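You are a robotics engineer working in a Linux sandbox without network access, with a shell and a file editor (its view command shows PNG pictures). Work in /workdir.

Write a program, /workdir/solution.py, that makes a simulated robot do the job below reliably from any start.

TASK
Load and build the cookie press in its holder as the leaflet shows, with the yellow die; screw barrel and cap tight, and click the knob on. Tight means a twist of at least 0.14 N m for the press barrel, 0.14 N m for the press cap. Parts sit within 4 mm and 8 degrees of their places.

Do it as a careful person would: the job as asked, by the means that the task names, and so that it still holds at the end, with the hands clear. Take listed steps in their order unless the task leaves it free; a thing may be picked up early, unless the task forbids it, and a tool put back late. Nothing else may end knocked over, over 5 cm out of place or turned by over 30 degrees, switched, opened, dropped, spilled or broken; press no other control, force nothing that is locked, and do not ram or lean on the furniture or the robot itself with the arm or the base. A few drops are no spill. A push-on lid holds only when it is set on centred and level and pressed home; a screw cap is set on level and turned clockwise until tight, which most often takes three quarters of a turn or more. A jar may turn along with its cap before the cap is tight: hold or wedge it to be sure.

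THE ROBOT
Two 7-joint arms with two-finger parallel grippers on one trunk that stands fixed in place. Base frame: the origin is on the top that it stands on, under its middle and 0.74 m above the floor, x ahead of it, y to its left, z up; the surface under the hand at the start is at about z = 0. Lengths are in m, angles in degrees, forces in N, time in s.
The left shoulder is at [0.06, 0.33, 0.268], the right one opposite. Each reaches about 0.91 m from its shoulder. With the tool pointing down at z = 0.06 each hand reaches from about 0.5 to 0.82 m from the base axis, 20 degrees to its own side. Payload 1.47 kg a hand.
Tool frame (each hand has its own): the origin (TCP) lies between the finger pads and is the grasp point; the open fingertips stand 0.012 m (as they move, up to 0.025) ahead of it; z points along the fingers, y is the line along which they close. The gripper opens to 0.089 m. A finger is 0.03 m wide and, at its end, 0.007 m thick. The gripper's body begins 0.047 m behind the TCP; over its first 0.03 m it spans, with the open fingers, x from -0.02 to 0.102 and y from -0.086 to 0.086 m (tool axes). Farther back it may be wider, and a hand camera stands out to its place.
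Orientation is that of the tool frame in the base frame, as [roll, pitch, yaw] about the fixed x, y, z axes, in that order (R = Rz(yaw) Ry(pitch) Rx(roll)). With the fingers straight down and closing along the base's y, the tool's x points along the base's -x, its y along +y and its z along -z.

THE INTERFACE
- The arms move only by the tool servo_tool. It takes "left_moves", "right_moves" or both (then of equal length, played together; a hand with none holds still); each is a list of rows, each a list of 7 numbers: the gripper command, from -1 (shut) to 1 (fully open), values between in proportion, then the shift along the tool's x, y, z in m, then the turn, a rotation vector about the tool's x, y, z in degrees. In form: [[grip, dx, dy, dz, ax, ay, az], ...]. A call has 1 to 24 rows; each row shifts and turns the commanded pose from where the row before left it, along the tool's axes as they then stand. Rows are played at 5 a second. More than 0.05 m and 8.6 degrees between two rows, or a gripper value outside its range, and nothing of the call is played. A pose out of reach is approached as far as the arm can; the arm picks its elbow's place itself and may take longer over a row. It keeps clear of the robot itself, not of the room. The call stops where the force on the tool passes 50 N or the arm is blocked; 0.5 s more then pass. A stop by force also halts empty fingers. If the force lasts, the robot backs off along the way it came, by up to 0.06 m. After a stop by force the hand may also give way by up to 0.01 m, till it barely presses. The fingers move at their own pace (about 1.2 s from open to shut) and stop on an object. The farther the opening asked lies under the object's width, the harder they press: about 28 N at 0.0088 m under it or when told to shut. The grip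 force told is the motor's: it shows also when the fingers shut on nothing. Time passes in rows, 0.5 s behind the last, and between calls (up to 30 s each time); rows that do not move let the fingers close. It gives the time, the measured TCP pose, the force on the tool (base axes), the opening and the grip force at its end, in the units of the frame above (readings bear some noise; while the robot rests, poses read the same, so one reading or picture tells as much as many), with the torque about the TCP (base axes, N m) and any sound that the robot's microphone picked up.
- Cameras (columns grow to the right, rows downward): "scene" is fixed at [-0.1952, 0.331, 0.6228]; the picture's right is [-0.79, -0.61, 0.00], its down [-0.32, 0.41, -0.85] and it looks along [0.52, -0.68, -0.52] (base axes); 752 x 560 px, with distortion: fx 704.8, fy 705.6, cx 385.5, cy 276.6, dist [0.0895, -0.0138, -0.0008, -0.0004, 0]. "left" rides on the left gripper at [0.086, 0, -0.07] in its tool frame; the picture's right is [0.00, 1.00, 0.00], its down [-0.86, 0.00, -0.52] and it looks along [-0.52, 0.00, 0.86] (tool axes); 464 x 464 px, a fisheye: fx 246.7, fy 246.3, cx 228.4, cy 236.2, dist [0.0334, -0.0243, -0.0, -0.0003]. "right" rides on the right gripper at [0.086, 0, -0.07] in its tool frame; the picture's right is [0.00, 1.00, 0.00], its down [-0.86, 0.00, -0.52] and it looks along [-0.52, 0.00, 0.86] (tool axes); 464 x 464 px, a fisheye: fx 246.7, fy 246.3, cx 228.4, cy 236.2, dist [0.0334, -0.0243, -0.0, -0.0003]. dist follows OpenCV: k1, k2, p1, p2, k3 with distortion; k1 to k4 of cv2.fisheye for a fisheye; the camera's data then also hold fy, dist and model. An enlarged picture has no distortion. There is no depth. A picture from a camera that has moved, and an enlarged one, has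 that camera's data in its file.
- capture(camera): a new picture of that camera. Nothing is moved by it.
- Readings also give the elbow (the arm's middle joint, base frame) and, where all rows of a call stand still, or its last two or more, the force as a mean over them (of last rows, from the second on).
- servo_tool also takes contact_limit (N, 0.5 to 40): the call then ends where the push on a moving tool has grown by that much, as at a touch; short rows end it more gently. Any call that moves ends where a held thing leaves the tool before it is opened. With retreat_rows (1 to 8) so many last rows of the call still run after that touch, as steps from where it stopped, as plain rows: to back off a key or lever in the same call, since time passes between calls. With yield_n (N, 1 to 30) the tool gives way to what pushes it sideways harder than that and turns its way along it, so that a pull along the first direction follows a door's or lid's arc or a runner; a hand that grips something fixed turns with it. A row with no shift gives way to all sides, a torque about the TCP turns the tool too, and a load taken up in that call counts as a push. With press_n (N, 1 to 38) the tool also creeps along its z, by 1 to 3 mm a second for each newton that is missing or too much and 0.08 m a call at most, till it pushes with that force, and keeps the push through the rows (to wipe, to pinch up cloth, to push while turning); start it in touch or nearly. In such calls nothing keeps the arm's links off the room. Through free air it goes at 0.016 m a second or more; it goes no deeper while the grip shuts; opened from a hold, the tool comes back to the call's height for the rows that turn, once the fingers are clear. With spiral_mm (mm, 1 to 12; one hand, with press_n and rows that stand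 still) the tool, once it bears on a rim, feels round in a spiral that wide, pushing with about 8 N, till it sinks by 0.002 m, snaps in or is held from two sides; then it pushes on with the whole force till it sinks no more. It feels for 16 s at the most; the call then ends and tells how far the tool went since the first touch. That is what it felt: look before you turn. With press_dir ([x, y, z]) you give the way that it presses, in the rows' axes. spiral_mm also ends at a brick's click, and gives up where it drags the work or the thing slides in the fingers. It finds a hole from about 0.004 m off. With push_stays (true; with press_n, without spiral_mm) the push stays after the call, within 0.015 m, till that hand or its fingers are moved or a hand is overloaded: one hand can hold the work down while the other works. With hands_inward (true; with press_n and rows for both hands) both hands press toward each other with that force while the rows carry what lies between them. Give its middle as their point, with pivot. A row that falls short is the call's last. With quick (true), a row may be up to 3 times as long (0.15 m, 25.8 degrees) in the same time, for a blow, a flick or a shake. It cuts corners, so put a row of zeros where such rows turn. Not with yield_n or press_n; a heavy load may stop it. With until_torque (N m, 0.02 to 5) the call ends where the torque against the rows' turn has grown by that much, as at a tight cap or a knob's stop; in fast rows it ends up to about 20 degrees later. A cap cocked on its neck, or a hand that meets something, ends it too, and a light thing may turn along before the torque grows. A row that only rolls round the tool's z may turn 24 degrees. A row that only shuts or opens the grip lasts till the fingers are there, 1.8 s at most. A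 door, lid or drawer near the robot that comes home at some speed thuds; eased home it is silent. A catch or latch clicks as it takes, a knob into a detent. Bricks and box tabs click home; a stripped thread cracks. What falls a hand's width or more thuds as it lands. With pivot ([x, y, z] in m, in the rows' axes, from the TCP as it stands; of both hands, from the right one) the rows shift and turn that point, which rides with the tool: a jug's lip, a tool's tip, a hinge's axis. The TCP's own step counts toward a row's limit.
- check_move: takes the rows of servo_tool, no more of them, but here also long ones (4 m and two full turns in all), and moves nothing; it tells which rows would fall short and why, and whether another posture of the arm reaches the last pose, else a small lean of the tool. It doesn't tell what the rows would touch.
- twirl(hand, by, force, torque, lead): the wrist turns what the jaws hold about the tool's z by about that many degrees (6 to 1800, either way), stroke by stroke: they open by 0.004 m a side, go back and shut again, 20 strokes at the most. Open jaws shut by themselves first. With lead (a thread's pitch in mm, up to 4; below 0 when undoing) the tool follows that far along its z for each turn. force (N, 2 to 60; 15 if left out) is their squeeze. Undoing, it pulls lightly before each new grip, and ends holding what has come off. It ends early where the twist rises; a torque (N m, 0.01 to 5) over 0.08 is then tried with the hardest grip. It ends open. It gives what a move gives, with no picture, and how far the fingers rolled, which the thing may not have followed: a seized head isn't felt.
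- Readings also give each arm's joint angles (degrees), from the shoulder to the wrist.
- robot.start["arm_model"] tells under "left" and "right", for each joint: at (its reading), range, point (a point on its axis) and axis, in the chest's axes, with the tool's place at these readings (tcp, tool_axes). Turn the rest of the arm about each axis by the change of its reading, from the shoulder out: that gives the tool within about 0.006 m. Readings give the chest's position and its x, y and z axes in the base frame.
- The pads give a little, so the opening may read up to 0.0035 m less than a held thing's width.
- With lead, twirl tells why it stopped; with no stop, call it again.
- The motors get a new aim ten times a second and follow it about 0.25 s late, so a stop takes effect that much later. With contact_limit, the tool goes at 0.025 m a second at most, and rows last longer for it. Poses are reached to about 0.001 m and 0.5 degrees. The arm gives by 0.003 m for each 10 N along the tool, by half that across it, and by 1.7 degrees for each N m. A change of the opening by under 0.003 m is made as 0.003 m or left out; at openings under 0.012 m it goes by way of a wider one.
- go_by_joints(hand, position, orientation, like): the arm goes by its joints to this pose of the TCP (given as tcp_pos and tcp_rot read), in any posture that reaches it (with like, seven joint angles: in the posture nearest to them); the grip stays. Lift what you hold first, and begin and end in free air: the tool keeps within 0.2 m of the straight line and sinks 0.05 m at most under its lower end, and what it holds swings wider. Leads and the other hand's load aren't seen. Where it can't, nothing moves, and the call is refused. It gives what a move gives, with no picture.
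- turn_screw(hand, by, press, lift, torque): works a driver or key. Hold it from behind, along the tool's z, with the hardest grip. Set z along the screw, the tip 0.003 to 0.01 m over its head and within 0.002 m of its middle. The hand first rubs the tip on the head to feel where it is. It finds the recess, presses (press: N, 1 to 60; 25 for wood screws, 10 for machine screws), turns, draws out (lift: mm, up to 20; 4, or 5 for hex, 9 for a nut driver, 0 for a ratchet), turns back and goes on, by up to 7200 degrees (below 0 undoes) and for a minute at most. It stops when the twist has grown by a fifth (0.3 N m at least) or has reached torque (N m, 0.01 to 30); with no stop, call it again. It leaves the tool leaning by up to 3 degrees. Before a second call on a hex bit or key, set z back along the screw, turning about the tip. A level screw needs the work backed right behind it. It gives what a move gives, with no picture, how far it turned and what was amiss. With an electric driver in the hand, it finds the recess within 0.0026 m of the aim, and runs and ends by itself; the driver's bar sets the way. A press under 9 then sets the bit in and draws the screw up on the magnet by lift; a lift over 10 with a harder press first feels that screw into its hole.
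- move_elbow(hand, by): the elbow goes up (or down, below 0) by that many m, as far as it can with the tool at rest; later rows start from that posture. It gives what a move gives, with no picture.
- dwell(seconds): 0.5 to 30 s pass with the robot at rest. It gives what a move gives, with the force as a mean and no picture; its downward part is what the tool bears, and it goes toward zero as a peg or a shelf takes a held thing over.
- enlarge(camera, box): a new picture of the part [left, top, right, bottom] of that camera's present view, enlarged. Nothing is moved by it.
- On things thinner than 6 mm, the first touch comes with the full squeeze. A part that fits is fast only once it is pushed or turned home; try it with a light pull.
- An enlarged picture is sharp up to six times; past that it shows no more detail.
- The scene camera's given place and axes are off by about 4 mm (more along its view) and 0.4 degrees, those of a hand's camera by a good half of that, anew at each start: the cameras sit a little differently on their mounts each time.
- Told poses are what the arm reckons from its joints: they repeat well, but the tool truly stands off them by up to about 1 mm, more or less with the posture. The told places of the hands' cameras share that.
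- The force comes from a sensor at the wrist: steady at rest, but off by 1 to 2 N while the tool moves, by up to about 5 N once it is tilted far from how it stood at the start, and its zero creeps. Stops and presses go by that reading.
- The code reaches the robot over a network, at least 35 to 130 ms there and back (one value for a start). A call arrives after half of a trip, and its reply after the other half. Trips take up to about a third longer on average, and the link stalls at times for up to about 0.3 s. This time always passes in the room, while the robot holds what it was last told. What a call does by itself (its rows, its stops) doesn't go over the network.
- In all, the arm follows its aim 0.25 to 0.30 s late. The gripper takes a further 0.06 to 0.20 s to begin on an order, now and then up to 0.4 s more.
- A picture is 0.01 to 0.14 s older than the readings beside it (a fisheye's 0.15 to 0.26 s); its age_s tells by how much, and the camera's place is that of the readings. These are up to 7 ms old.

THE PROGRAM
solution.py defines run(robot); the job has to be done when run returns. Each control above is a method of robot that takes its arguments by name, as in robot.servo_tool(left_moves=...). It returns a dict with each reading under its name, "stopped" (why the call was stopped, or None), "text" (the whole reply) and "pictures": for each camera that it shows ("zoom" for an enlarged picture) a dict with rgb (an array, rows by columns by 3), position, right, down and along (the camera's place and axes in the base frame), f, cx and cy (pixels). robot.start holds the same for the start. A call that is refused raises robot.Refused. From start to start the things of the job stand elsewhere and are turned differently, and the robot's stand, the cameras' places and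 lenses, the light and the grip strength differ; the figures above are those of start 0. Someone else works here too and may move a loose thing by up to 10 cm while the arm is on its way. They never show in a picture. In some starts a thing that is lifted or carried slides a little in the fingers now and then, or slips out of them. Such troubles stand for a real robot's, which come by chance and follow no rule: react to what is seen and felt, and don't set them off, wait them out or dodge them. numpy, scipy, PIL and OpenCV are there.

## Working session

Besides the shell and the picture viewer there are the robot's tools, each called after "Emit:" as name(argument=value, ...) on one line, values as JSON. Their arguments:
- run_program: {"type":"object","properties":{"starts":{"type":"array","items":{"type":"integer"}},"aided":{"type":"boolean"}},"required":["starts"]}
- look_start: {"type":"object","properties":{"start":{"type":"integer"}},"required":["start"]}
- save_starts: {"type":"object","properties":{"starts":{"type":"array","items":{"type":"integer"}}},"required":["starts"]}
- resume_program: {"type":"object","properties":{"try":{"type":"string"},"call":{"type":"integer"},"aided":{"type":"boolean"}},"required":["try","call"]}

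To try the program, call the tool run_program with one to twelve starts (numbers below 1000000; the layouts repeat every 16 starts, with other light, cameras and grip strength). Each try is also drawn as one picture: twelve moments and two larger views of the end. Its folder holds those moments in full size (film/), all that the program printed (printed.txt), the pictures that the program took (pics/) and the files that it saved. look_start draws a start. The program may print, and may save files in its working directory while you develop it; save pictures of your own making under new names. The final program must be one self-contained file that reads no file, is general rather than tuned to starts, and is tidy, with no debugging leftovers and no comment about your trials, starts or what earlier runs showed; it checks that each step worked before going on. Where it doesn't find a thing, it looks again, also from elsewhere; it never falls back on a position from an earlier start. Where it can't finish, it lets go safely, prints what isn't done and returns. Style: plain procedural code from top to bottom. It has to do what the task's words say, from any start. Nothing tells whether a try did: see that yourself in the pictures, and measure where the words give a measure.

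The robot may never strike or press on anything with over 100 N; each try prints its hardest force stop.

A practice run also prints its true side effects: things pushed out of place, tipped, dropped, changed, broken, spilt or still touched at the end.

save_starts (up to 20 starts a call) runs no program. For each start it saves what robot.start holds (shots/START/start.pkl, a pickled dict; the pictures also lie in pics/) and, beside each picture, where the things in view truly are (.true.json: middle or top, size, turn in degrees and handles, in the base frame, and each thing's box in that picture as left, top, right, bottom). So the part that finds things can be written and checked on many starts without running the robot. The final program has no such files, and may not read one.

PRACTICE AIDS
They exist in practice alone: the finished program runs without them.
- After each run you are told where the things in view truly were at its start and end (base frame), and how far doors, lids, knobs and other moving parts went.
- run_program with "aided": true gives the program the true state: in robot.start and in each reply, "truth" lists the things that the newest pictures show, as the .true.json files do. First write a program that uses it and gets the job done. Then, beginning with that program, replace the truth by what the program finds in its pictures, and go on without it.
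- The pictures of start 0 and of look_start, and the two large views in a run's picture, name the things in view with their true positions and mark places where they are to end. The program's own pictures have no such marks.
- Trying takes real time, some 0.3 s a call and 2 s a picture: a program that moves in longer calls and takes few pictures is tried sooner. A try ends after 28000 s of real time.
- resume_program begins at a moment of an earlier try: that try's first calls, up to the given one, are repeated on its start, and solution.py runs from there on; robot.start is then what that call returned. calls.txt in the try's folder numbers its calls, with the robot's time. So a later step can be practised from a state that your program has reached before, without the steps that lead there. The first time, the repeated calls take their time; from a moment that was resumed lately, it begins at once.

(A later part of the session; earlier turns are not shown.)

```bash
cd /workdir; cat src/a_head.py src/c_move.py src/z_debug.py; cat dev/build.sh dev/show.sh dev/final.sh
```

```text
"""Loads and builds the cookie press in its holder.

The holder and the parts are found in the hand cameras' pictures. The parts are then fitted in the
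leaflet's order, each from straight above and by whichever hand has the better room, and each is felt
or seen to be in its place before the next. A part that can't be taken that way (it lies on its side,
or stands too near a wall or the robot) is first set upright on a free spot; a part that is lost is
looked for anew. Barrel and cap are screwed till the wrist feels the twist, and the knob is pressed on
till it clicks while the other hand holds the rod.

Lengths are in m, angles in degrees, forces in N. A pose is (place, axes) in the base frame.
"""
import cv2
import numpy as np
from scipy import ndimage
from scipy.optimize import least_squares
from scipy.spatial.transform import Rotation

HANDS = ("right", "left")
OTHER = {"left": "right", "right": "left"}
PARKED = {"left": [0, -30, 0, 130, 0, 80, 0], "right": [120, 10, -120, 55, 0, 110, 0]}
SWIVELS = (0, -25, 25, -50, 50, -80, 80)
UP = np.array([0.0, 0.0, 1.0])
FULL_OPENING = 0.089
LEAFLET_WIDTH = 0.42
FOLDED = np.array([0.0, 0.0, 0.0, 180.0, 0.0, 0.0, 0.0])

# The arm's links as capsules (link, from, to, radius), measured from its foot in the posture FOLDED.
LINKS = [
    (0, (0.008, 0, 0.02), (0.008, 0, 0.05), 0.051),
    (0, (0, 0, 0.0), (0, 0, 0.15), 0.052),
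    (1, (0, 0, 0.19), (0, 0, 0.267), 0.052),
    (2, (0, 0.075, 0.267), (0, 0.075, 0.37), 0.052),
    (2, (0, 0.035, 0.395), (0, 0, 0.42), 0.05),
    (3, (0, 0, 0.46), (0.01, 0.03, 0.51), 0.05),
    (3, (0.03, 0.025, 0.54), (0.0525, 0.015, 0.56), 0.052),
    (4, (0.0525, -0.08, 0.56), (0.12, -0.06, 0.49), 0.055),
    (4, (0.13, -0.01, 0.46), (0.13, 0, 0.39), 0.047),
    (5, (0.13, -0.02, 0.35), (0.13, -0.055, 0.30), 0.036),
    (5, (0.13, -0.058, 0.26), (0.13, -0.06, 0.2185), 0.04),
    (6, (0.13, 0, 0.2185), (0.206, 0, 0.215), 0.044),
    (6, (0.17, 0, 0.19), (0.206, 0, 0.15), 0.042),
]
# The mast between the arms as balls (x, y, z, radius).
MAST = [(0, 0, 0.02, 0.055), (0, 0, 0.065, 0.045), (0.035, 0, 0.11, 0.04), (-0.06, 0, 0.11, 0.045)] + [
    (0, 0, z, 0.03) for z in np.arange(0.11, 0.9, 0.04)]

# What the program knows so far: the robot, its last readings and the things on the table.
S = {}


def turn(axis, degrees):
    """Rotation matrix (or a stack of them) about a unit axis."""
    return Rotation.from_rotvec(np.radians(np.asarray(degrees, float))[..., None] * np.asarray(axis, float)).as_matrix()


def unit(vector):
    return vector / np.linalg.norm(vector, axis=-1, keepdims=True)


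def tool_axes(yaw, lean=0.0):
    """The tool pointing down with its camera toward yaw; a lean above 0 lowers the camera."""
    return turn(UP, yaw) @ turn([0, 1, 0], lean) @ np.diag([1.0, -1.0, -1.0])


# ---------------------------------------------------------------- moving

def call(control, **arguments):
    """Calls one of the robot's controls and keeps its readings."""
    reply = getattr(S["robot"], control)(**arguments)
    if "left_tcp_pos" in reply:
        S["now"] = reply
    return reply


def tool_pose(hand):
    angles = S["now"][hand + "_tcp_rot"]
    return np.array(S["now"][hand + "_tcp_pos"]), Rotation.from_euler("xyz", angles, degrees=True).as_matrix()


def posture(hand):
    return np.array(S["now"][hand + "_joint angles"])


def opening(hand):
    return S["now"][hand + "_width"]


def play(hand, steps, **options):
    """Plays steps (shift, turn) with the present grip; returns why it was stopped, or None."""
    rows = [[S["grip"][hand]] + [float(x) for x in step] for step in steps]
    for first in range(0, len(rows), 24):
        reply = call("servo_tool", **{hand + "_moves": rows[first:first + 24]}, **options)
        if reply["stopped"]:
            return reply["stopped"]
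    return None


def set_grip(hand, width, rows=1):
    S["grip"][hand] = float(np.clip(2 * width / FULL_OPENING - 1, -1, 1))
    play(hand, np.zeros((rows, 6)))


def straight_steps(hand, p, R, pace):
    """The steps (shift, turn) of a straight line to a pose, none longer than pace."""
    p0, R0 = tool_pose(hand)
    swing = Rotation.from_matrix(R0.T @ R).as_rotvec(degrees=True)
    count = int(max(np.linalg.norm(p - p0) / pace, np.linalg.norm(swing) / 8)) + 1
    axes = R0 @ Rotation.from_rotvec(np.arange(count)[:, None] * swing / count, degrees=True).as_matrix()
    return [np.r_[Ri.T @ (p - p0), swing] / count for Ri in axes]


def move(hand, p, R=None, pace=0.025, **options):
    """Moves the tool along a straight line; returns why it was stopped, or None."""
    return play(hand, straight_steps(hand, p, tool_pose(hand)[1] if R is None else R, pace), **options)


def align(hand, p, R):
    """Moves the tool to a near pose and takes out what error is left; tells whether it is there."""
    for _ in range(4):
        p0, R0 = tool_pose(hand)
        if np.linalg.norm(p - p0) < 0.0003 and Rotation.from_matrix(R0.T @ R).magnitude() < 0.005:
            break
        if move(hand, p, R):
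            break
    return np.linalg.norm(p - tool_pose(hand)[0]) < 0.002


def is_clear(hand, corners, scene, need):
    """Which of some routes, given by their corner postures (route, corner, joint), keep the room needed."""
    share = np.linspace(0, 1, 26)[1:, None]
    q = corners[:, :-1, None] * (1 - share) + corners[:, 1:, None] * share
    return np.all(clearances(hand, q.reshape(-1, 7), *scene) >= need, axis=0).reshape(len(corners), -1).all(1)


def find_route(hand, goal, balls, posts, direct):
    """Corner postures of a clear way through joint space that keeps the hand up, or None."""
    start = posture(hand)
    tcp, tool, _ = forward(hand, [start, goal])
    lowest = (np.einsum("nj,kj->nk", tool[:, 2], balls[:, :3]) + tcp[:, 2:] - balls[:, 3]).min()
    scene = balls, posts, other_arm(hand), max(min(S["headroom"], lowest - 0.006), 0.001)
    need = np.minimum(0.003, clearances(hand, [start, goal], *scene).min(1, keepdims=True) - 0.001)
    if direct and is_clear(hand, np.array([[start, goal]]), scene, need)[0]:
        return [goal]
    for shares, spread in (([0.5], 8), ([0.5], 18), ([0.1, 0.9], 12), ([0.5], 30), ([0.1, 0.9], 22), ([0.2, 0.8], 35)):
        vias = start + np.array(shares)[:, None] * (goal - start)
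        vias = vias + S["random"].normal(size=(400, len(shares), 7)) * spread * [1, 1, 1, 1, 1, 1, 2.5]
        vias = np.clip(vias, S["arm"][hand]["low"], S["arm"][hand]["high"])
        vias = vias[clearance(hand, vias.reshape(-1, 7), *scene).reshape(400, -1).min(1) > 0.01][:60]
        if len(vias):
            routes = np.concatenate([np.tile(start, (len(vias), 1, 1)), vias, np.tile(goal, (len(vias), 1, 1))], 1)
            length = np.linalg.norm(np.diff(routes, axis=1) * [1, 1, 1, 1, 1, 1, 0.4], axis=2).sum(1)
            length[~is_clear(hand, routes, scene, need)] = np.inf
            if np.isfinite(length.min()):
                return list(routes[np.argmin(length), 1:])
    return None


def other_arm(hand):
    """The other arm as it stands now."""
    return berth(OTHER[hand], posture(OTHER[hand]), opening(OTHER[hand]))


def follow(hand, route):
    """Takes the arm along a route in short legs, shorter with a load; returns why it was stopped, or None."""
    for corner in route:
        start = posture(hand)
        length = np.linalg.norm(np.diff(forward(hand, np.linspace(start, corner, 8))[0], axis=0), axis=1).sum()
        count = int(max(*np.abs(corner - start) / [35, 35, 35, 35, 45, 45, 170], length / 0.07 if S["held"] else 0)) + 1
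        for q in np.linspace(start, corner, count + 1)[1:]:
            tcp, tool, _ = forward(hand, q)
            angles = Rotation.from_matrix(tool[0]).as_euler("xyz", degrees=True)
            reply = call("go_by_joints", hand=hand, position=tcp[0].tolist(), orientation=angles.tolist(),
                         like=q.tolist())
            if reply["stopped"]:
                return reply["stopped"]
    return None


def shun(hand, q):
    """Keeps later plans for this part away from a posture, at every roll of the wrist."""
    S["shunned"][hand].append(np.r_[q[:6], np.nan])


def travel(hand, goal, balls, posts):
    """Takes the arm to a posture through free air; tells whether it got there."""
    for direct in (True, False, False):
        route = find_route(hand, np.asarray(goal, float), balls, posts, direct)
        try:
            if route:
                return not follow(hand, route)
        except S["robot"].Refused:
            debug('REFUSED', hand, np.round(posture(hand)), np.round(goal))  # DEBUG
            continue
    debug('NO WAY', hand, np.round(posture(hand)), np.round(goal))  # DEBUG
    shun(hand, goal)
    return False


import pickle
RESUME = None
DROPS = 0.0
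import time as _time
_dice = np.random.default_rng(int(_time.time() * 1000) % 100000)
np.set_printoptions(precision=4, suppress=True, linewidth=200)
NAMES = {'cocoa': 'cocoa dough', 'vanilla': 'vanilla dough'}


_print = print


def debug(*a):
    with open('log.txt', 'a') as f:
        _print('[%d]' % S.get('calls', 0), *a, file=f)


def print(*a):
    debug('PRINT', *a)
    _print(*a)


def state(h, tag=''):
    r = S['now']
    debug(tag, h[0], r[h + '_tcp_pos'], 'yaw', r[h + '_tcp_rot'][2], 'F', r[h + '_wrist_force'], 'Tz', r[h + '_torque'][2], 'w', r[h + '_width'], r[h + '_finger_force'], (r['stopped'] or '')[:40], r.get('heard') or '')


def true_of(name, near):
    things = [t for t in S.get('truth') or [] if t['name'] == NAMES.get(name, 'press ' + name)]
    return min(things, key=lambda t: np.linalg.norm(np.array(t['centre']) - near)) if things else None


def draw(view, name, pose, tag):
    im = view['rgb'][:, :, ::-1].copy()
    im[view['clear'] == 0] = im[view['clear'] == 0] * 0.8 + np.array([0, 40, 0])
    _, px, _ = outline(view, [b @ pose[1].T + pose[0] for b in pieces(name)])
    for u in px[::2]:
        cv2.circle(im, tuple(np.round(u * 8).astype(int)), 8, (0, 255, 0), -1, cv2.LINE_AA, 3)
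    cv2.imwrite('d%03d_%s_%s.jpg' % (S.get('calls', 0), tag, name), im)
    t = true_of(name, middle_of(name, pose))
    if t:
        extra = ''
        if tag == 'hold':
            extra = 'true slide %s' % np.round(tool_pose(view['hand'])[1].T @ (t['centre'] - middle_of(name, held_pose(view['hand']))) * 1000, 1)
        debug('   truth', tag, name, 'error', np.round((middle_of(name, pose) - t['centre']) * 1000, 1), 'tilt', t['tilt'], 'yaw', t['yaw'], extra)
    pickle.dump({'view': {k: v for k, v in view.items() if k in ('eye', 'axes', 'f', 'fy', 'cx', 'cy', 'model', 'dist', 'hand')}, 'clear': view['clear'] > 0.5, 'name': name, 'pose': pose, 'truth': t,
                 'tool': tool_pose(view['hand']), 'opening': opening(view['hand']), 'held': S['held'], 'table': S['table'], 'rgb': view['rgb']}, open('d%03d_%s_%s.pkl' % (S.get('calls', 0), tag, name), 'wb'))


def check_hold(hand):
    if S.get('truth'):
        draw(look_closely(hand, S['held'][0], held_pose(hand), 0.015), S['held'][0], held_pose(hand), 'hold')


def snap(hand, point):
    view = close_view(hand, point, 0.04)
    if view is not None:
        draw(view, 'cap', seated('cap', hand), 'snap')


_call, _fit, _fit_knob, _survey, _learn_arm, _learn_lens = call, fit, fit_knob, survey, learn_arm, learn_lens


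def call(control, **arguments):
    S['calls'] = S.get('calls', 0) + 1
    if DROPS and S.get('held') and control in ('servo_tool', 'go_by_joints'):
        if S.get('fuse') is None:
            S['fuse'] = int(_dice.integers(2, 5)) if _dice.random() < DROPS and S.get('dropped', 0) < 3 and S['held'][0] in ('cap', 'knob', 'piston', 'die', 'vanilla') else 999
        S['fuse'] -= 1
        hand = S['active']
        if S['fuse'] == -1 and underside(hand) > 0.03 and not (S['held'][0] in SCREWED and abs(underside(hand) - SEAT[S['held'][0]]) < 0.012):
            S['dropped'] = S.get('dropped', 0) + 1
            debug('INJECTED DROP', S['held'][0], np.round(middle_of(S['held'][0], held_pose(hand)) * 1000))
            g = min(1.0, 2 * (opening(hand) + 0.012) / FULL_OPENING - 1)
            a = _dice.normal(size=2) * 0.008
            S['robot'].servo_tool(**{hand + '_moves': [[g, a[0], a[1], 0, 0, 0, 0]] * 3 + [[S['grip'][hand], -a[0], -a[1], 0, 0, 0, 0]] * 3 + [[S['grip'][hand], 0, 0, 0, 0, 0, 0]]})
            S['calls'] += 1
    elif not S.get('held'):
        S['fuse'] = None
    reply = _call(control, **arguments)
    if reply.get('truth'):
        S['truth'] = reply['truth']
    if reply.get('heard') and 'snap' not in str(reply.get('heard')):
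        debug('HEARD', reply['heard'])
    if reply.get('stopped') and 'as much as was asked' not in reply['stopped']:
        debug('STOPPED', control, reply['stopped'][:200])
    return reply


def checkpoint(name):
    keep = {k: v for k, v in S.items() if k not in ('robot', 'ranked')}
    keep['now'] = {k: v for k, v in S['now'].items() if k != 'pictures'}
    pickle.dump(keep, open('s%03d_%s.pkl' % (S['calls'], name), 'wb'))
    debug('====', name, S["now"]["time_s"])


def fit(name):
    if name in S['built']:
        return True
    checkpoint(name)
    return _fit(name)


def fit_knob():
    checkpoint('knob')
    return _fit_knob()


def saved():
    states = [pickle.load(open('/workdir/runs/' + name, 'rb')) for name in RESUME.split(',')]
    return min(states, key=lambda s: abs(s['now']['time_s'] - S['robot'].start.get('time_s', 0)))


def learn_arm(hand):
    if RESUME:
        S['now'] = saved()['now']
    return saved()['arm'][hand] if RESUME else _learn_arm(hand)


def learn_lens(hand):
    return saved()['lens'][hand] if RESUME else _learn_lens(hand)


def survey(stray):
    if RESUME:
        S.update(saved())
        return True
    return _survey(stray)
#!/bin/bash
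# usage: [DROPS=0.3] dev/build.sh [run/state.pkl]
cd /workdir; cat src/*.py > solution.py
if [ -n "$1" ]; then sed -i "s#^RESUME = None#RESUME = '$1'#" solution.py; fi
if [ -n "$DROPS" ]; then sed -i "s#^DROPS = 0.0#DROPS = $DROPS#" solution.py; fi
python3 -m py_compile solution.py && rm -rf __pycache__
#!/bin/bash
# usage: dev/show.sh run [from to]
grep -v "  leg \|inspect .* score\|  step \| station \|holder fit\|in place\|truth place\|torque grew" /workdir/runs/$1/log.txt | awk -v a=${2:-0} -v b=${3:-99999} '{n=substr($1,2)+0; if(n>=a && n<=b) print}' | sed 's/stopped in row \([0-9]*\) ([a-z]* hand): the *f*o*r*c*e*/STOP\1/' | cut -c1-${W:-140}
#!/bin/bash
# Builds the clean program.
cd /workdir; cat src/[a-i]_*.py | grep -v '# DEBUG$' > solution.py
python3 -m py_compile solution.py && rm -rf __pycache__
grep -n -i "debug\|pickle\|open(" solution.py
wc solution.py
```

```bash
cd /workdir; cat src/f_find.py; W=170 dev/show.sh 048_start324 60 200 | uniq -f1 | head -90
```

```text
# ---------------------------------------------------------------- finding things by colour and shape

COLOUR = {"holder": "wood", "ring": "red", "die": "yellow", "barrel": "hazy", "cocoa": "brown",
          "vanilla": "cream", "piston": "light", "cap": "red", "knob": "dark"}
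# Each colour's range of vividness and of hue.
HUES = {"red": (0.22, 9, -13, 14), "brown": (0.13, 0.52, 15, 52), "cream": (0.13, 0.55, 60, 100),
        "yellow": (0.4, 9, 70, 100)}
CELL = 0.002
# The table as a map: a row for each x, a column for each y.
GRID = np.stack(np.meshgrid(np.arange(-0.08, 0.7, CELL), np.arange(-0.75, 0.5, CELL), [0.005], indexing="ij"),
                axis=-1)[:, :, 0]


def log_colour(view):
    return np.log(cv2.GaussianBlur(view["rgb"].astype(np.float32), (0, 0), 0.7) + 8)


def table_colour(views):
    """The commonest colour on the table in front of the robot, as one camera shows it."""
    ahead = GRID[100:240:4, 170:420:4]
    levels = [sample(log_colour(view), project(view, ahead))[sample(view["clear"], project(view, ahead)) > 0.5]
              for view in views]
    return np.median(np.concatenate(levels), axis=0)


def mark_colours(view):
    """Adds a mask for each colour; hues are taken against the blue table, which evens out casts."""
    levels = log_colour(view) - S["table"][view["hand"]]
    redder, yellower = levels[..., 0] - levels[..., 1], levels[..., 1] - levels[..., 2]
    bright = levels.mean(2)
    vivid = np.hypot(redder - 0.18, yellower - 0.14)
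    hue = np.degrees(np.arctan2(yellower - 0.14, redder - 0.18))
    table = (np.hypot(redder, yellower) < 0.12) & (bright > -0.8)
    grey = (vivid < 0.115) & ~table
    # A single wall of the see-through barrel shows only against the table right round it.
    warm = redder + yellower
    bare = (table & (warm < 0.09)).astype(np.float32)
    around = cv2.blur(warm * bare, (81, 81)) / np.maximum(cv2.blur(bare, (81, 81)), 0.01)
    masks = {"table": table, "grey": grey, "hazy": grey | (table & (warm > around + 0.09)),
             "light": grey * np.clip((bright + 0.75) / 0.45, 0, 1),
             "dark": (grey | ((vivid < 0.25) & (bright < -0.8))) * np.clip((0.05 - bright) / 0.3, 0, 1),
             "wood": (vivid > 0.13) & (hue > 19) & (hue < 66)}
    view.update({colour: mask.astype(np.float32) for colour, mask in masks.items()})
    for colour, (least, most, first, last) in HUES.items():
        inside = (vivid > least) & (vivid < most) & (hue > first) & (hue < last)
        mask = ndimage.binary_opening(inside).astype(np.float32)
        view[colour] = np.maximum(mask, 0.5 * cv2.dilate(mask, np.ones((3, 3))) * ~table)
    return view


def votes(views, colour):
    """For each cell of the map, the share of the views of it that show a colour; NaN where none sees it."""
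    hits, looks = 0.0, 0.0
    for view in views:
        if "cells" not in view:
            view["cells"] = project(view, GRID).astype(np.float32)
        clear = sample(view["clear"], view["cells"])
        hits, looks = hits + clear * sample(view[colour], view["cells"]), looks + clear
    return np.where(looks > 0.5, hits / np.maximum(looks, 0.5), np.nan)


def find_room(views):
    """Finds the wall on the right and the two leaflets, by where the blue table ends."""
    table = votes(views, "table")
    blue = ndimage.binary_opening(table > 0.5, iterations=4)
    first = [np.argmax(row) for row in blue[115:265] if row.any()]
    walls = [np.array([[0, 1, 0, GRID[0, int(np.median(first)), 1]]])]
    edge = np.nan_to_num(ndimage.shift(table, (3, 0), order=0) - ndimage.shift(table, (-3, 0), order=0))
    edge = ndimage.uniform_filter1d(edge, 4, axis=0) - 0.3 * np.isfinite(table)
    rows, columns = np.meshgrid(np.arange(200, 350), np.arange(edge.shape[1]), indexing="ij")
    yaws, width = np.arange(-12.0, 13), int(LEAFLET_WIDTH / CELL)
    slants = rows - np.tan(np.radians(yaws))[:, None, None] * (columns - 300)
    scores = np.array([ndimage.uniform_filter1d(ndimage.map_coordinates(edge, [slant, columns], order=1),
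                                                width, axis=1, mode="constant") for slant in slants])
    best = scores.max(axis=(0, 1))
    pairs = np.triu(best[:, None] + best + 1, width + 10)
    leaflets = []
    for j in np.unravel_index(np.argmax(pairs), pairs.shape):
        k, i = np.unravel_index(np.argmax(scores[..., j]), scores.shape[:2])
        middle = np.array([GRID[0, 0, 0] + slants[k, i, j] * CELL, GRID[0, j, 1], 0])
        if best[j] > 0.1:
            leaflets.append(wedge(middle, turn(UP, yaws[k])[:, 0], LEAFLET_WIDTH + 0.01))
            walls.append(np.array([[-1, 0, 0, -middle[0] - 0.19]]))
    S["walls"], S["leaflets"] = walls, leaflets
    cells = GRID.reshape(-1, 1, 3)
    free = gap_to_room(cells, np.zeros(1)) > 0.004
    for foot, radius in [(S["arm"][hand]["foot"], 0.068) for hand in HANDS] + [(np.zeros(3), 0.058)]:
        free &= np.linalg.norm(cells[:, 0] - foot, axis=1) > radius
    S["worktop"] = free.reshape(table.shape) & (GRID[..., 0] > -0.04)


def keep_to_worktop(view):
    """Masks the part of a picture that has anything but the worktop behind it."""
    rays = sight_lines(view)
    ground = view["eye"] - rays * view["eye"][2] / np.minimum(rays[..., 2:], -0.01)
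    cells = ((ground - GRID[0, 0]) / CELL)[..., 1::-1]
    behind = sample(S["worktop"].astype(np.float32), cells)
    lines = np.linspace(ground, view["eye"], 12, axis=2).reshape(-1, 12, 3)
    behind *= gap_to_room(lines, np.zeros(12)).reshape(behind.shape) > 0.004
    view["clear"] = view["clear"] * (cv2.resize(behind, view["rgb"].shape[1::-1]) > 0.9)
    return view


def resting_attitudes(name):
    """The ways a thing can lie on the table, as its axes; the upright ones come first."""
    turns = {"holder": np.arange(-90.0, 90, 6), "ring": np.arange(0.0, 60, 12)}.get(name, np.zeros(1))
    attitudes = list(turn(UP, turns))
    if name in ("ring", "cap", "knob"):
        attitudes += list(turn(UP, turns) @ turn([1, 0, 0], 180.0))
    if name not in ("holder", "die"):
        around = np.arange(0.0, 360 if name in ("ring", "cap", "knob", "piston") else 180, 15)
        attitudes += list(turn(UP, around) @ turn([1, 0, 0], LYING_TILT.get(name, 90.0)))
    return attitudes


def pieces(name):
    return [BODY[name], ROD] if name == "piston" else [BODY[name]]


def on_table(name, middle, R):
    """The pose of a thing with these axes that lies on the table with its middle over a place."""
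    points = np.concatenate(pieces(name))
    centre = R @ (points.min(0) + points.max(0)) / 2
    return np.r_[middle[:2] - centre[:2], -(points @ R[2]).min()], R


def middle_of(name, pose):
    points = np.concatenate(pieces(name))
    return pose[0] + pose[1] @ (points.min(0) + points.max(0)) / 2


def turned_over(name, pose):
    """A thing in the same place, end for end."""
    return pose[0] + pose[1][:, 2] * BODY[name][:, 2].max(), pose[1] * [1, -1, -1]


def overlap(view, name, pose):
    """How well a thing's silhouette covers its colour in a view, and the shift that would centre it."""
    p, R = pose
    hulls = [project(view, points @ R.T + p) for points in pieces(name)]
    low, high = hulls[0].min(0), hulls[0].max(0)
    pad = int(0.2 * (high - low).min()) + 2
    corner = np.floor(low).astype(int) - pad
    size = np.ceil(high).astype(int) + pad - corner
    if np.any(size > 900) or np.any(high < 0) or np.any(low > len(view["rgb"])):
        return None

    def filled(pixels):
        polygon = cv2.convexHull(np.round((pixels - corner) * 8).astype(np.int32))
        return cv2.fillConvexPoly(np.zeros(size[::-1], np.uint8), polygon, 255, cv2.LINE_AA, 3) / 255.0

    def cut(image):
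        return cv2.warpAffine(image, np.c_[np.eye(2), -corner], tuple(size.tolist()), flags=cv2.INTER_NEAREST)

    shape, clear = filled(hulls[0]), cut(view["clear"])
    if np.sum(shape * clear) < 0.35 * shape.sum():
        return None
    colour = cut(view[COLOUR[name]]) * clear * cv2.dilate(shape, np.ones((2 * pad - 1, 2 * pad - 1)))
    if name in BORE:
        shape = shape - np.min([filled(project(view, solid([rim]) @ R.T + p)) for rim in BORE[name]], axis=0)
    shape = np.maximum(shape, 0) * clear
    if colour.sum() < 0.1 * shape.sum():
        return 0.0, np.zeros(2)
    miss = np.subtract(ndimage.center_of_mass(colour), ndimage.center_of_mass(shape))[::-1]
    middle = middle_of(name, pose)
    slope = (project(view, middle + 0.001 * np.eye(3)[:2]) - project(view, middle)).T / 0.001
    score, shift = np.minimum(shape, colour).sum() / np.maximum(shape, colour).sum(), np.linalg.solve(slope, miss)
    if name == "die":
        # The die is told from other yellow things by the dark star in its middle.
        circles = [middle + np.r_[shift, 0] + solid([(radius, 0.004)]) for radius in (0.004, 0.016)]
        star, face = (sample(view["rgb"], project(view, circle)[None]).mean() for circle in circles)
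        score *= np.clip(3.5 * (1 - star / face), 0.5, 1)
    return score, shift


def match(views, name, pose):
    """Slides a thing over the table onto its colour; returns the overlap and the pose."""
    score = 0.0
    for _ in range(4):
        found = [result for result in (overlap(view, name, pose) for view in views) if result]
        weights = np.array([result[0] for result in found]) ** 2
        if weights.sum() < 0.01:
            return 0.0, pose
        score = np.mean([result[0] for result in found]) * min(1, (len(found) + 1) / len(views))
        pose = pose[0] + np.r_[weights @ [result[1] for result in found] / weights.sum(), 0], pose[1]
    return score, pose


def is_there(views, name, pose):
    """Whether a thing is still in this pose, or at least not seen to be gone."""
    found = [result for result in (overlap(view, name, pose) for view in views) if result]
    good = [shift for score, shift in found if score > 0.4]
    return not found or (len(good) >= len(found) / 2 and np.linalg.norm(np.median(good, axis=0)) < 0.006)


def candidates(name, views):
    """For each patch of a thing's colour on the map, the pose that explains it best: [(overlap, pose)]."""
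    share = np.nan_to_num(votes(views, COLOUR[name]))
    patches = ndimage.binary_fill_holes(ndimage.binary_closing(share > 0.4, iterations=2))
    labels, count = ndimage.label(ndimage.binary_opening(patches, iterations=1))
    size = np.ptp(BODY[name], axis=0)
    standing = 0.0 if name == "barrel" else 0.12
    found = []
    for label in range(1, count + 1):
        cells = GRID[labels == label]
        if not 0.25 * size[0] * size.min() < len(cells) * CELL ** 2 < 5 * size[0] * size.max():
            continue
        middle = np.average(cells, axis=0, weights=share[labels == label] ** 3 + 0.01)
        steep = sorted((view for view in views if sample(view["clear"], project(view, middle[None, None]))[0, 0] > 0.5),
                       key=lambda view: np.linalg.norm(view["eye"] - middle))
        tries = [match(steep[:2], name, on_table(name, middle, R)) for R in resting_attitudes(name)]
        tries.sort(key=lambda t: t[0] + standing * (t[1][1][2, 2] > 0.9), reverse=True)
        tries = [match(steep[:5], name, pose) for _, pose in tries[:2]]
        found.append(max(tries, key=lambda t: t[0] + standing * (t[1][1][2, 2] > 0.9)))
    return found


def by_outline(views, name, pose):
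    """A thing's pose with its place taken from its outline in the nearest views."""
    near = sorted(views, key=lambda view: np.linalg.norm(view["eye"] - pose[0]))[:5]
    fits = [fit_outline(view, pieces(name), pose, np.eye(3)[:2]) for view in near]
    return np.median([fit[0] for fit, support in fits if support > 0.5] or [pose[0]], axis=0), pose[1]


def doubt(middle):
    """How much less likely a find is at a place: among the leaflets' shadows, or where a close look found nothing."""
    shady = any((planes[:, :3] @ middle - planes[:, 3] - [0, 0, 0.08, 0.08, 0]).max() < 0 for planes in S["leaflets"])
    return 0.25 * shady + 0.15 * np.sum(np.linalg.norm(np.reshape(S["blanks"], (-1, 3)) - middle, axis=1) < 0.02)


def find_things(names, views):
    """The poses of those named things that the views show; no two of them claim the same patch."""
    ranked = []
    for name in names:
        for score, pose in candidates(name, views):
            middle = middle_of(name, pose)
            score -= 0.2 * (gap_to_posts(middle[None, None], np.zeros(1), S["foreign"])[0] < 0)
            if score > 0.45:
                ranked.append((score - doubt(middle), name, pose))
    ranked.sort(key=lambda t: -t[0])
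    poses = {}
    for _, name, pose in ranked:
        taken = any(np.linalg.norm((middle_of(n, poses[n]) - middle_of(name, pose))[:2]) < 0.028 for n in poses)
        if name not in poses and not taken:
            # The dark knob's colour runs into its shadow.
            poses[name] = by_outline(views, name, pose) if name == "knob" else pose
    S['ranked'] = ranked  # DEBUG
    return poses
[64] gripped r [0.2052, -0.1251, 0.0332] yaw -94.1 F [0.0, -0.1, -0.2] Tz 0.0 w 0.0541 27.4  
[69]    truth hold ring error [ 0.5  0.6 -0.1] tilt 0 yaw -90.0 true slide [ 0.6  0.5 -0.1]
[75] lowered ring to 15.6 r [0.328, -0.1907, 0.0491] yaw -90.1 F [0.3, 0.5, -0.4] Tz -0.01 w 0.0541 27.0 STOP17 
[80] felt ring 0.2 r [0.328, -0.191, 0.0576] yaw -90.1 F [0.0, -0.4, 0.3] Tz 0.01 w 0.0439 0.0 STOP19 
[84] ==== die 123.3
[84] pick die right lean -0 [ 11. -42.   0. 169.   0.  54. 116.]
[87]    truth inspect die error [-0.7 -0.9  0. ] tilt 0 yaw 19.0 
[98] gripped r [0.2943, -0.2851, 0.0274] yaw -105.0 F [0.0, -0.1, 0.1] Tz 0.0 w 0.0408 27.8  
[102]    truth hold die error [-0.1 -0.4  0.6] tilt 1 yaw 34.0 true slide [-0.4 -0.1  0.6]
[103] INJECTED DROP die [ 328. -190.  109.]
[104] PRINT The die has slipped out
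[104] ==== die 147.3
[104] PRINT Looking for the die
[129] things cap 90 -221 1; vanilla 316 -374 1; barrel 423 78 0; piston 418 -160 1; cocoa 419 -392 1; knob 319 -65 1;
[129] PRINT Looking for the die
[155] things cap 90 -221 1; vanilla 316 -374 1; barrel 423 78 0; piston 418 -160 1; cocoa 419 -392 1; knob 319 -65 1;
[155] PRINT Looking for the die
[180] things cap 90 -221 1; vanilla 316 -374 1; barrel 423 78 0; piston 418 -160 1; cocoa 419 -392 1; knob 319 -65 1;
[187] felt die 9.3 l [0.3279, -0.1899, 0.0576] yaw 105.0 F [-0.2, 0.7, 0.9] Tz -0.01 w 0.0 23.4 STOP14 
[188] ==== die 266.3
[188] PRINT Looking for the die
```

```bash
cd /workdir; ls runs/048_start324 | head -40; ls runs/048_start324/film; for r in 048_start320 048_start321 048_start324; do echo == $r; grep -n "felt die\|INJECTED\|gripped\|in place die" runs/$r/log.txt | cut -c1-150 | head -24; done; sed -n 1,60p src/e_fit.py
```

```text
calls.txt
d053_inspect_ring.jpg
d053_inspect_ring.pkl
d069_hold_ring.jpg
d069_hold_ring.pkl
d084_place_ring.jpg
d084_place_ring.pkl
d087_inspect_die.jpg
d087_inspect_die.pkl
d102_hold_die.jpg
d102_hold_die.pkl
film
film.png
log.txt
pics
printed.txt
s050_ring.pkl
s084_die.pkl
s104_die.pkl
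s188_die.pkl
s272_die.pkl
s356_die.pkl
s442_die.pkl
s526_die.pkl
s558_die.pkl
s565_die.pkl
s572_die.pkl
s579_die.pkl
s586_die.pkl
s593_die.pkl
s600_die.pkl
s607_die.pkl
s614_die.pkl
solution.py
00_0s.png
01_38s.png
02_75s.png
03_110s.png
04_163s.png
05_230s.png
06_288s.png
07_395s.png
08_545s.png
09_673s.png
10_790s.png
11_909s.png
== 048_start320
10:[65] gripped r [0.1831, -0.292, 0.0288] yaw -6.4 F [-0.1, -0.7, 0.2] Tz -0.07 w 0.0 21.9  
18:[106] gripped l [0.238, -0.2883, 0.033] yaw 56.0 F [0.5, -0.2, 0.7] Tz 0.0 w 0.0541 27.5  
28:[141] gripped l [0.3674, -0.0629, 0.0275] yaw 75.1 F [0.4, -0.2, 0.8] Tz 0.0 w 0.0405 27.0  
30:[147] INJECTED DROP die [ 328. -190.   63.]
40:[236] felt die 25.4 r [0.3284, -0.1891, 0.0737] yaw -74.9 F [0.3, -0.3, -0.6] Tz 0.0 w 0.0 22.5 stopped in row 2 (right hand): the force 
48:[318] felt die 4.9 l [0.3279, -0.1895, 0.0532] yaw 75.0 F [-0.2, 0.2, 1.6] Tz 0.01 w 0.0 21.4 stopped in row 16 (left hand): the force 
56:[400] felt die 8.1 r [0.3277, -0.1887, 0.0564] yaw -75.3 F [-0.2, -0.5, 0.0] Tz -0.01 w 0.0 19.3 stopped in row 14 (right hand): the forc 
73:[495] gripped l [0.4129, 0.1385, 0.0276] yaw 119.9 F [-0.5, -0.6, 0.8] Tz 0.01 w 0.0372 27.8  
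90:[569] gripped l [0.3083, -0.3189, 0.0262] yaw 85.1 F [-0.4, -0.5, 0.8] Tz 0.0 w 0.0372 27.4  
92:[574] INJECTED DROP die [ 327. -190.  109.]
101:[657] felt die 35.2 r [0.3349, -0.1876, 0.0835] yaw -60.1 F [-0.1, -1.3, 1.9] Tz -0.01 w 0.0 22.7 stopped in row 2 (right hand): the force 
105:[690] felt die 31.1 l [0.3282, -0.1933, 0.0794] yaw 90.0 F [-1.1, -0.2, 2.0] Tz 0.02 w 0.0 23.1 stopped in row 3 (left hand): the force  
107:[697] felt die 33.8 l [0.3285, -0.1909, 0.0821] yaw 90.1 F [-0.4, 0.2, 3.3] Tz 0.01 w 0.0 22.8 stopped in row 3 (left hand): the force  
109:[704] felt die 33.6 l [0.3289, -0.191, 0.0819] yaw 90.1 F [0.3, 0.1, 2.7] Tz 0.02 w 0.0 20.3 stopped in row 3 (left hand): the force  
111:[711] felt die 33.1 l [0.3291, -0.1908, 0.0814] yaw 90.3 F [-0.7, 0.1, 3.3] Tz 0.01 w 0.0 15.6 stopped in row 3 (left hand): the force  
113:[718] felt die 32.7 l [0.3297, -0.1909, 0.081] yaw 90.3 F [-0.2, -0.1, 2.6] Tz 0.02 w 0.0 20.1 stopped in row 3 (left hand): the force  
115:[725] felt die 32.1 l [0.3284, -0.1913, 0.0804] yaw 89.9 F [0.0, -0.8, 2.2] Tz 0.01 w 0.0 21.8 stopped in row 4 (left hand): the force  
117:[732] felt die 32.3 l [0.3275, -0.1919, 0.0806] yaw 89.8 F [-1.1, -0.8, 2.7] Tz 0.0 w 0.0 22.3 stopped in row 3 (left hand): the force  
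119:[739] felt die 31.4 l [0.3281, -0.189, 0.0797] yaw 90.3 F [-0.8, 0.6, 1.8] Tz 0.02 w 0.0 22.4 stopped in row 1 (left hand): the force  
== 048_start321
10:[63] gripped r [0.2153, -0.121, 0.0331] yaw -74.2 F [0.1, 0.1, -0.4] Tz -0.01 w 0.0539 27.0  
20:[89] gripped r [0.3049, -0.3382, 0.0263] yaw -119.9 F [0.1, 0.2, -0.8] Tz -0.02 w 0.0403 27.9  
21:[92] INJECTED DROP die [ 320. -293.  111.]
29:[134] gripped l [0.3107, -0.2945, 0.0264] yaw 75.0 F [-0.4, -0.1, 0.1] Tz -0.01 w 0.0403 27.5  
31:[140] INJECTED DROP die [ 327. -190.  109.]
40:[227] felt die 8.1 r [0.3276, -0.1909, 0.0564] yaw -60.2 F [-0.1, -0.4, -0.5] Tz -0.01 w 0.0 20.4 stopped in row 15 (right hand): the forc 
48:[310] felt die 8.8 l [0.3283, -0.1912, 0.0571] yaw 90.1 F [-1.2, 0.2, 0.6] Tz 0.0 w 0.0 22.6 stopped in row 14 (left hand): the force 
56:[391] felt die 7.9 r [0.3276, -0.1908, 0.0562] yaw -75.0 F [-0.5, -0.1, -0.1] Tz -0.01 w 0.0 22.8 stopped in row 13 (right hand): the forc 
64:[476] felt die 8.8 l [0.328, -0.1914, 0.0571] yaw 90.1 F [-1.2, 0.2, 0.7] Tz 0.0 w 0.0 20.1 stopped in row 13 (left hand): the force 
72:[559] felt die 8.3 r [0.3278, -0.1911, 0.0566] yaw -75.3 F [-0.2, 0.2, -0.5] Tz -0.01 w 0.0 22.6 stopped in row 13 (right hand): the forc 
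74:[566] felt die 8.1 r [0.3272, -0.1906, 0.0564] yaw -75.3 F [-0.1, 0.1, 0.3] Tz -0.01 w 0.0 23.4 stopped in row 13 (right hand): the forc 
76:[573] felt die 8.1 r [0.3273, -0.1909, 0.0564] yaw -75.3 F [-0.3, -0.4, 0.2] Tz 0.0 w 0.0 22.6 stopped in row 14 (right hand): the forc 
78:[580] felt die 8.1 r [0.3267, -0.1912, 0.0564] yaw -75.3 F [-0.5, 0.2, -0.3] Tz -0.01 w 0.0 15.0 stopped in row 15 (right hand): the forc 
80:[587] felt die 7.8 r [0.327, -0.1905, 0.0561] yaw -75.3 F [-0.2, 0.2, -0.3] Tz -0.01 w 0.0 22.9 stopped in row 13 (right hand): the forc 
82:[594] felt die 8.1 r [0.3274, -0.1909, 0.0564] yaw -75.3 F [-0.7, -0.3, 0.2] Tz -0.02 w 0.0 20.9 stopped in row 14 (right hand): the forc 
84:[601] felt die 8.2 r [0.3282, -0.1907, 0.0565] yaw -75.3 F [-0.2, 0.0, -0.2] Tz 0.0 w 0.0 21.4 stopped in row 13 (right hand): the forc 
86:[608] felt die 8.1 r [0.3276, -0.1912, 0.0564] yaw -75.3 F [-0.8, -0.2, -0.1] Tz 0.0 w 0.0 21.8 stopped in row 14 (right hand): the forc 
88:[615] felt die 7.9 r [0.3269, -0.1908, 0.0562] yaw -75.3 F [0.0, 0.4, -0.5] Tz -0.01 w 0.0 21.7 stopped in row 15 (right hand): the forc 
90:[622] felt die 8.3 r [0.3276, -0.1912, 0.0566] yaw -75.3 F [-0.3, -0.1, -0.1] Tz 0.0 w 0.0 22.7 stopped in row 14 (right hand): the forc 
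== 048_start324
10:[64] gripped r [0.2052, -0.1251, 0.0332] yaw -94.1 F [0.0, -0.1, -0.2] Tz 0.0 w 0.0541 27.4  
20:[98] gripped r [0.2943, -0.2851, 0.0274] yaw -105.0 F [0.0, -0.1, 0.1] Tz 0.0 w 0.0408 27.8  
22:[103] INJECTED DROP die [ 328. -190.  109.]
31:[187] felt die 9.3 l [0.3279, -0.1899, 0.0576] yaw 105.0 F [-0.2, 0.7, 0.9] Tz -0.01 w 0.0 23.4 stopped in row 14 (left hand): the force 
39:[271] felt die 9.3 r [0.3281, -0.1912, 0.0576] yaw -75.4 F [0.2, -0.2, -0.3] Tz -0.03 w 0.0 21.8 stopped in row 13 (right hand): the forc 
47:[355] felt die 8.8 l [0.3279, -0.1903, 0.0571] yaw 59.7 F [0.1, 0.7, 1.1] Tz -0.02 w 0.0 22.6 stopped in row 13 (left hand): the force 
55:[441] felt die 8.8 r [0.3281, -0.1902, 0.0571] yaw -60.2 F [-0.1, -0.2, 0.3] Tz -0.01 w 0.0 22.4 stopped in row 13 (right hand): the forc 
63:[525] felt die 9.0 l [0.3285, -0.1901, 0.0573] yaw 90.1 F [-0.1, 0.7, 0.2] Tz -0.02 w 0.0 18.2 stopped in row 15 (left hand): the force 
67:[557] felt die 9.0 r [0.3286, -0.1911, 0.0573] yaw -75.3 F [0.2, -0.3, 0.2] Tz -0.02 w 0.0 22.3 stopped in row 13 (right hand): the forc 
69:[564] felt die 8.9 r [0.3286, -0.1912, 0.0572] yaw -75.3 F [0.6, -0.3, 0.3] Tz -0.03 w 0.0 22.5 stopped in row 14 (right hand): the forc 
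71:[571] felt die 8.9 r [0.3284, -0.191, 0.0572] yaw -75.3 F [0.2, -0.2, 0.6] Tz -0.04 w 0.0 23.0 stopped in row 13 (right hand): the forc 
73:[578] felt die 8.9 r [0.3277, -0.1908, 0.0572] yaw -75.3 F [0.2, -0.2, 0.4] Tz -0.03 w 0.0 20.9 stopped in row 13 (right hand): the forc 
75:[585] felt die 9.2 r [0.3284, -0.1917, 0.0575] yaw -75.3 F [0.4, -0.2, 0.3] Tz -0.02 w 0.0 22.2 stopped in row 13 (right hand): the forc 
77:[592] felt die 8.8 r [0.3277, -0.191, 0.0571] yaw -75.3 F [0.2, -0.3, 0.5] Tz -0.02 w 0.0 22.6 stopped in row 13 (right hand): the forc 
79:[599] felt die 9.1 r [0.3278, -0.1917, 0.0574] yaw -75.3 F [0.4, -0.4, -0.4] Tz -0.04 w 0.0 20.6 stopped in row 12 (right hand): the forc 
81:[606] felt die 8.6 r [0.3278, -0.1904, 0.0569] yaw -75.3 F [0.3, -0.3, 0.3] Tz -0.04 w 0.0 20.2 stopped in row 14 (right hand): the forc 
83:[613] felt die 8.6 r [0.3282, -0.1905, 0.0569] yaw -75.3 F [0.1, -0.4, 0.3] Tz -0.03 w 0.0 23.2 stopped in row 14 (right hand): the forc 
85:[620] felt die 8.9 r [0.3281, -0.1912, 0.0572] yaw -75.3 F [0.2, -0.4, 0.2] Tz -0.03 w 0.0 19.8 stopped in row 13 (right hand): the forc 

# ---------------------------------------------------------------- fitting a part's outline

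def solid(profile):
    """Points of a round body, from its (radius, height) profile."""
    around = turn(UP, np.arange(0, 360, 6.0))[:, :, 0]
    return np.concatenate([radius * around + height * UP for radius, height in profile])


def hexagon(apothem, corner, heights):
    """Points of a six-sided prism with cut corners; its flats face along y."""
    half = np.sqrt(corner ** 2 - apothem ** 2)
    return np.array([R @ [side * half, apothem, z] for R in turn(UP, np.arange(0, 360, 60.0))
                     for side in (-1, 1) for z in heights])


# Each part's convex body, standing on the origin.
BODY = {
    "holder": np.array([[x, y, z] for x in (-0.041, 0.041) for y in (-0.051, 0.051) for z in (0, 0.012)]),
    "ring": hexagon(0.027, 0.0301, (0.0005, 0.022)),
    "die": solid([(0.0195, 0), (0.0203, 0.0008), (0.0203, 0.007), (0.0193, 0.008)]),
    "barrel": solid([(0.0215, 0), (0.0222, 0.003), (0.0222, 0.085), (0.0215, 0.088)]),
    "cocoa": solid([(0.0158, 0), (0.0175, 0.002), (0.0175, 0.026), (0.0158, 0.028)]),
    "vanilla": solid([(0.0158, 0), (0.0175, 0.002), (0.0175, 0.026), (0.0158, 0.028)]),
    "piston": solid([(0.017, 0), (0.0186, 0.0015), (0.0186, 0.008), (0.017, 0.0095)]),
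    "cap": solid([(0.026, 0), (0.0272, 0.001), (0.0272, 0.0148), (0.026, 0.016)]),
    "knob": solid([(0.0111, 0), (0.0156, 0.012), (0.0156, 0.021), (0.0148, 0.024)]),
}
ROD = solid([(0.005, 0.0095), (0.005, 0.068), (0.0033, 0.07)])
# The rims (radius, height) of the holes that can be seen through.
BORE = {"ring": [(0.0165, 0.003), (0.0225, 0.022)], "barrel": [(0.0195, 0), (0.0195, 0.088)]}
# The circles (radius, height) on the end faces that tell a part's top from its bottom.
FACES = {"ring": [(0.016, 0), (0.0248, 0.022)], "cap": [(0.0228, 0), (0.0055, 0.016)],
         "knob": [(0.0069, 0), (0.0148, 0.024)]}
LYING_TILT = {"piston": 102.7}


def convex_outline(view, points, count):
    """Points spread along a convex body's outline in a picture, with their pixels and outward normals."""
    pixels = project(view, points)
    ring = cv2.convexHull(pixels.astype(np.float32), returnPoints=False)[:, 0]
    ring = np.r_[ring, ring[0]]
    edges = np.diff(pixels[ring], axis=0)
    length = np.r_[0, np.cumsum(np.linalg.norm(edges, axis=1))]
    at = (np.arange(count) + 0.5) / count * length[-1]
    k = np.searchsorted(length, at) - 1
    depth = (points[ring] - view["eye"]) @ view["axes"][:, 2]
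    share = (at - length[k]) / (length[k + 1] - length[k])
    share = (share * depth[k] / (share * depth[k] + (1 - share) * depth[k + 1]))[:, None]
    spots = points[ring[k]] * (1 - share) + points[ring[k + 1]] * share
    return spots, project(view, spots), unit(edges[k])[:, ::-1] * [1, -1]


def outline(view, bodies):
    """The outline of a thing that is made of convex bodies: points, pixels and outward normals."""
    outlines = [convex_outline(view, body, 120 // len(bodies)) for body in bodies]
    return [np.concatenate(column) for column in zip(*outlines)]


def edge_tensor(view):
```

```bash
cd /workdir; sed -n 1,110p src/g_plan.py; sed -n 100,112p runs/048_start324/calls.txt | cut -c1-150
```

```text
# ---------------------------------------------------------------- what stands on the table

# The parts in the leaflet's order. For each: its width in the jaws, the opening to ask for, the stretch of
# its axis that the pads may cover, and how high up on it the fingertips are when it is taken for fitting.
GRIP = {"ring": (0.054, 0.0, (0.003, 0.021), 0.0115), "die": (0.0408, 0.0, (0.001, 0.007), 0.003),
        "barrel": (0.0452, 0.0, (0.034, 0.054), 0.055), "cocoa": (0.034, 0.032, (0.003, 0.025), 0.017),
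        "vanilla": (0.034, 0.032, (0.003, 0.025), 0.017), "piston": (0.010, 0.0, (0.035, 0.06), 0.05),
        "cap": (0.054, 0.0, (0.002, 0.015), 0.002), "knob": (0.0315, 0.0, (0.010, 0.020), 0.005)}
# The height of each part's underside in the finished press.
SEAT = {"ring": 0.012, "die": 0.016, "barrel": 0.025, "cocoa": 0.024, "vanilla": 0.052, "piston": 0.080,
        "cap": 0.103, "knob": 0.141}
HOVER = 0.105
JAW_PLAY = 0.016
DRAG = 0.04


def part_balls(name, pose):
    """A part as balls along its axis."""
    balls = []
    for points in pieces(name):
        radius, low, high = np.linalg.norm(points[:, :2], axis=1).max(), points[:, 2].min(), points[:, 2].max()
        count = int((high - low) / 0.02) + 1
        step = (high - low) / count
        heights = low + step * (np.arange(count) + 0.5)
        balls += [(*(pose[0] + pose[1][:, 2] * z), np.hypot(radius, step / 2)) for z in heights]
    return np.array(balls)


def part_posts(name, pose):
    """A part as upright cylinders (x, y, radius, height)."""
    if abs(pose[1][2, 2]) > 0.9:
        return [(*pose[0][:2], np.linalg.norm(points[:, :2], axis=1).max(), (points @ pose[1][2]).max() + pose[0][2])
                for points in pieces(name)]
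    return [(x, y, radius, z + radius) for x, y, z, radius in part_balls(name, pose)]


def seated(name, hand="right"):
    """A part's pose in the finished press, as a hand reckons it."""
    x, y, yaw = S["holder"][hand]
    return np.array([x, y, SEAT[name]]), turn(UP, yaw + 30)


def press_posts():
    """The holder and what has been built in it."""
    x, y, yaw = S["holder"]["right"]
    plate = [(*([x, y] + turn(UP, yaw)[:2, :2] @ [a, b]), 0.03, 0.014) for a in (-0.02, 0.02) for b in (-0.03, 0.03)]
    return plate + [(x, y, 0.04, 0.021)] + [post for name in S["built"] for post in part_posts(name, seated(name))]


def loose_posts(without=None):
    names = [name for name in S["things"] if name != without]
    return S["clutter"] + [post for name in names for post in part_posts(name, S["things"][name])]


def all_posts(without=None):
    return (press_posts() if S["holder"] else []) + loose_posts(without)


def find_clutter(views):
    """Covers with posts whatever else stands on the worktop."""
    known = gap_to_posts(GRID.reshape(-1, 1, 3), np.zeros(1), all_posts()).reshape(GRID.shape[:2]) < 0.012
    other = ndimage.binary_opening((votes(views, "table") + votes(views, "dark") < 0.4) & ~known, iterations=2)
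    depth = ndimage.distance_transform_edt(ndimage.binary_fill_holes(other)) * CELL
    posts = []
    while depth.max() > 0.005:
        cell = np.unravel_index(np.argmax(depth), depth.shape)
        posts.append((*GRID[cell][:2], depth[cell] + 0.003, 0.032))
        depth[np.linalg.norm(GRID - GRID[cell], axis=2) < depth[cell] + 0.005] = 0
    return posts


# ---------------------------------------------------------------- planning

def resting_arm(hand):
    """The other arm as it will stand while this hand works."""
    return S["helper"] if S["helper"] is not None else berth(OTHER[hand], PARKED[OTHER[hand]])


def ways_down(hand, p, R, width, posts, rises=(0, 0.05, HOVER), swivels=SWIVELS, up=UP):
    """The ways to tool poses from above, best first: [(merit, index of the pose, posture on top)]."""
    p, up = np.broadcast_to(p, (len(R), 3)), np.broadcast_to(up, (len(R), 3))
    index, q = postures(hand, p + rises[0] * up, R, swivels)
    room = np.full(len(q), 0.012)
    for rise in rises:
        if not len(q):
            return []
        q, sound = inverse(hand, p[index] + rise * up[index], R[index], q)
        room = np.minimum(room, clearance(hand, q, hand_balls(width), posts, resting_arm(hand)))
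        sound &= room > 0
        index, q, room = index[sound], q[sound], room[sound]
    merit = room - 4e-5 * np.abs(q[:, 2]) - 4e-6 * np.abs(q - posture(hand)).sum(1)
    shunned = np.reshape(S["shunned"][hand], (-1, 7))
    return [(merit[k], index[k], q[k]) for k in np.argsort(-merit)
            if np.all(np.nanmax(np.abs(shunned - q[k]), axis=1) > 12)]


def heading(vector):
    return np.degrees(np.arctan2(vector[1], vector[0]))


def is_upright(pose):
    return pose[1][2, 2] > 0.9


def grasp_yaws(name, pose):
    """The tool's yaws at which the jaws close squarely on a part."""
    if abs(pose[1][2, 2]) < 0.9:
        return heading(pose[1][:, 2]) + np.array([0.0, 180.0])
100 143.3 s go_by_joints
101 144.3 s go_by_joints
102 144.3 s enlarge
103 146.3 s servo_tool
104 147.3 s servo_tool
105 149.3 s servo_tool
106 152.7 s go_by_joints
107 155.9 s go_by_joints
108 156.0 s capture
109 157.9 s go_by_joints
110 158.0 s capture
111 160.6 s go_by_joints
112 160.6 s capture
```

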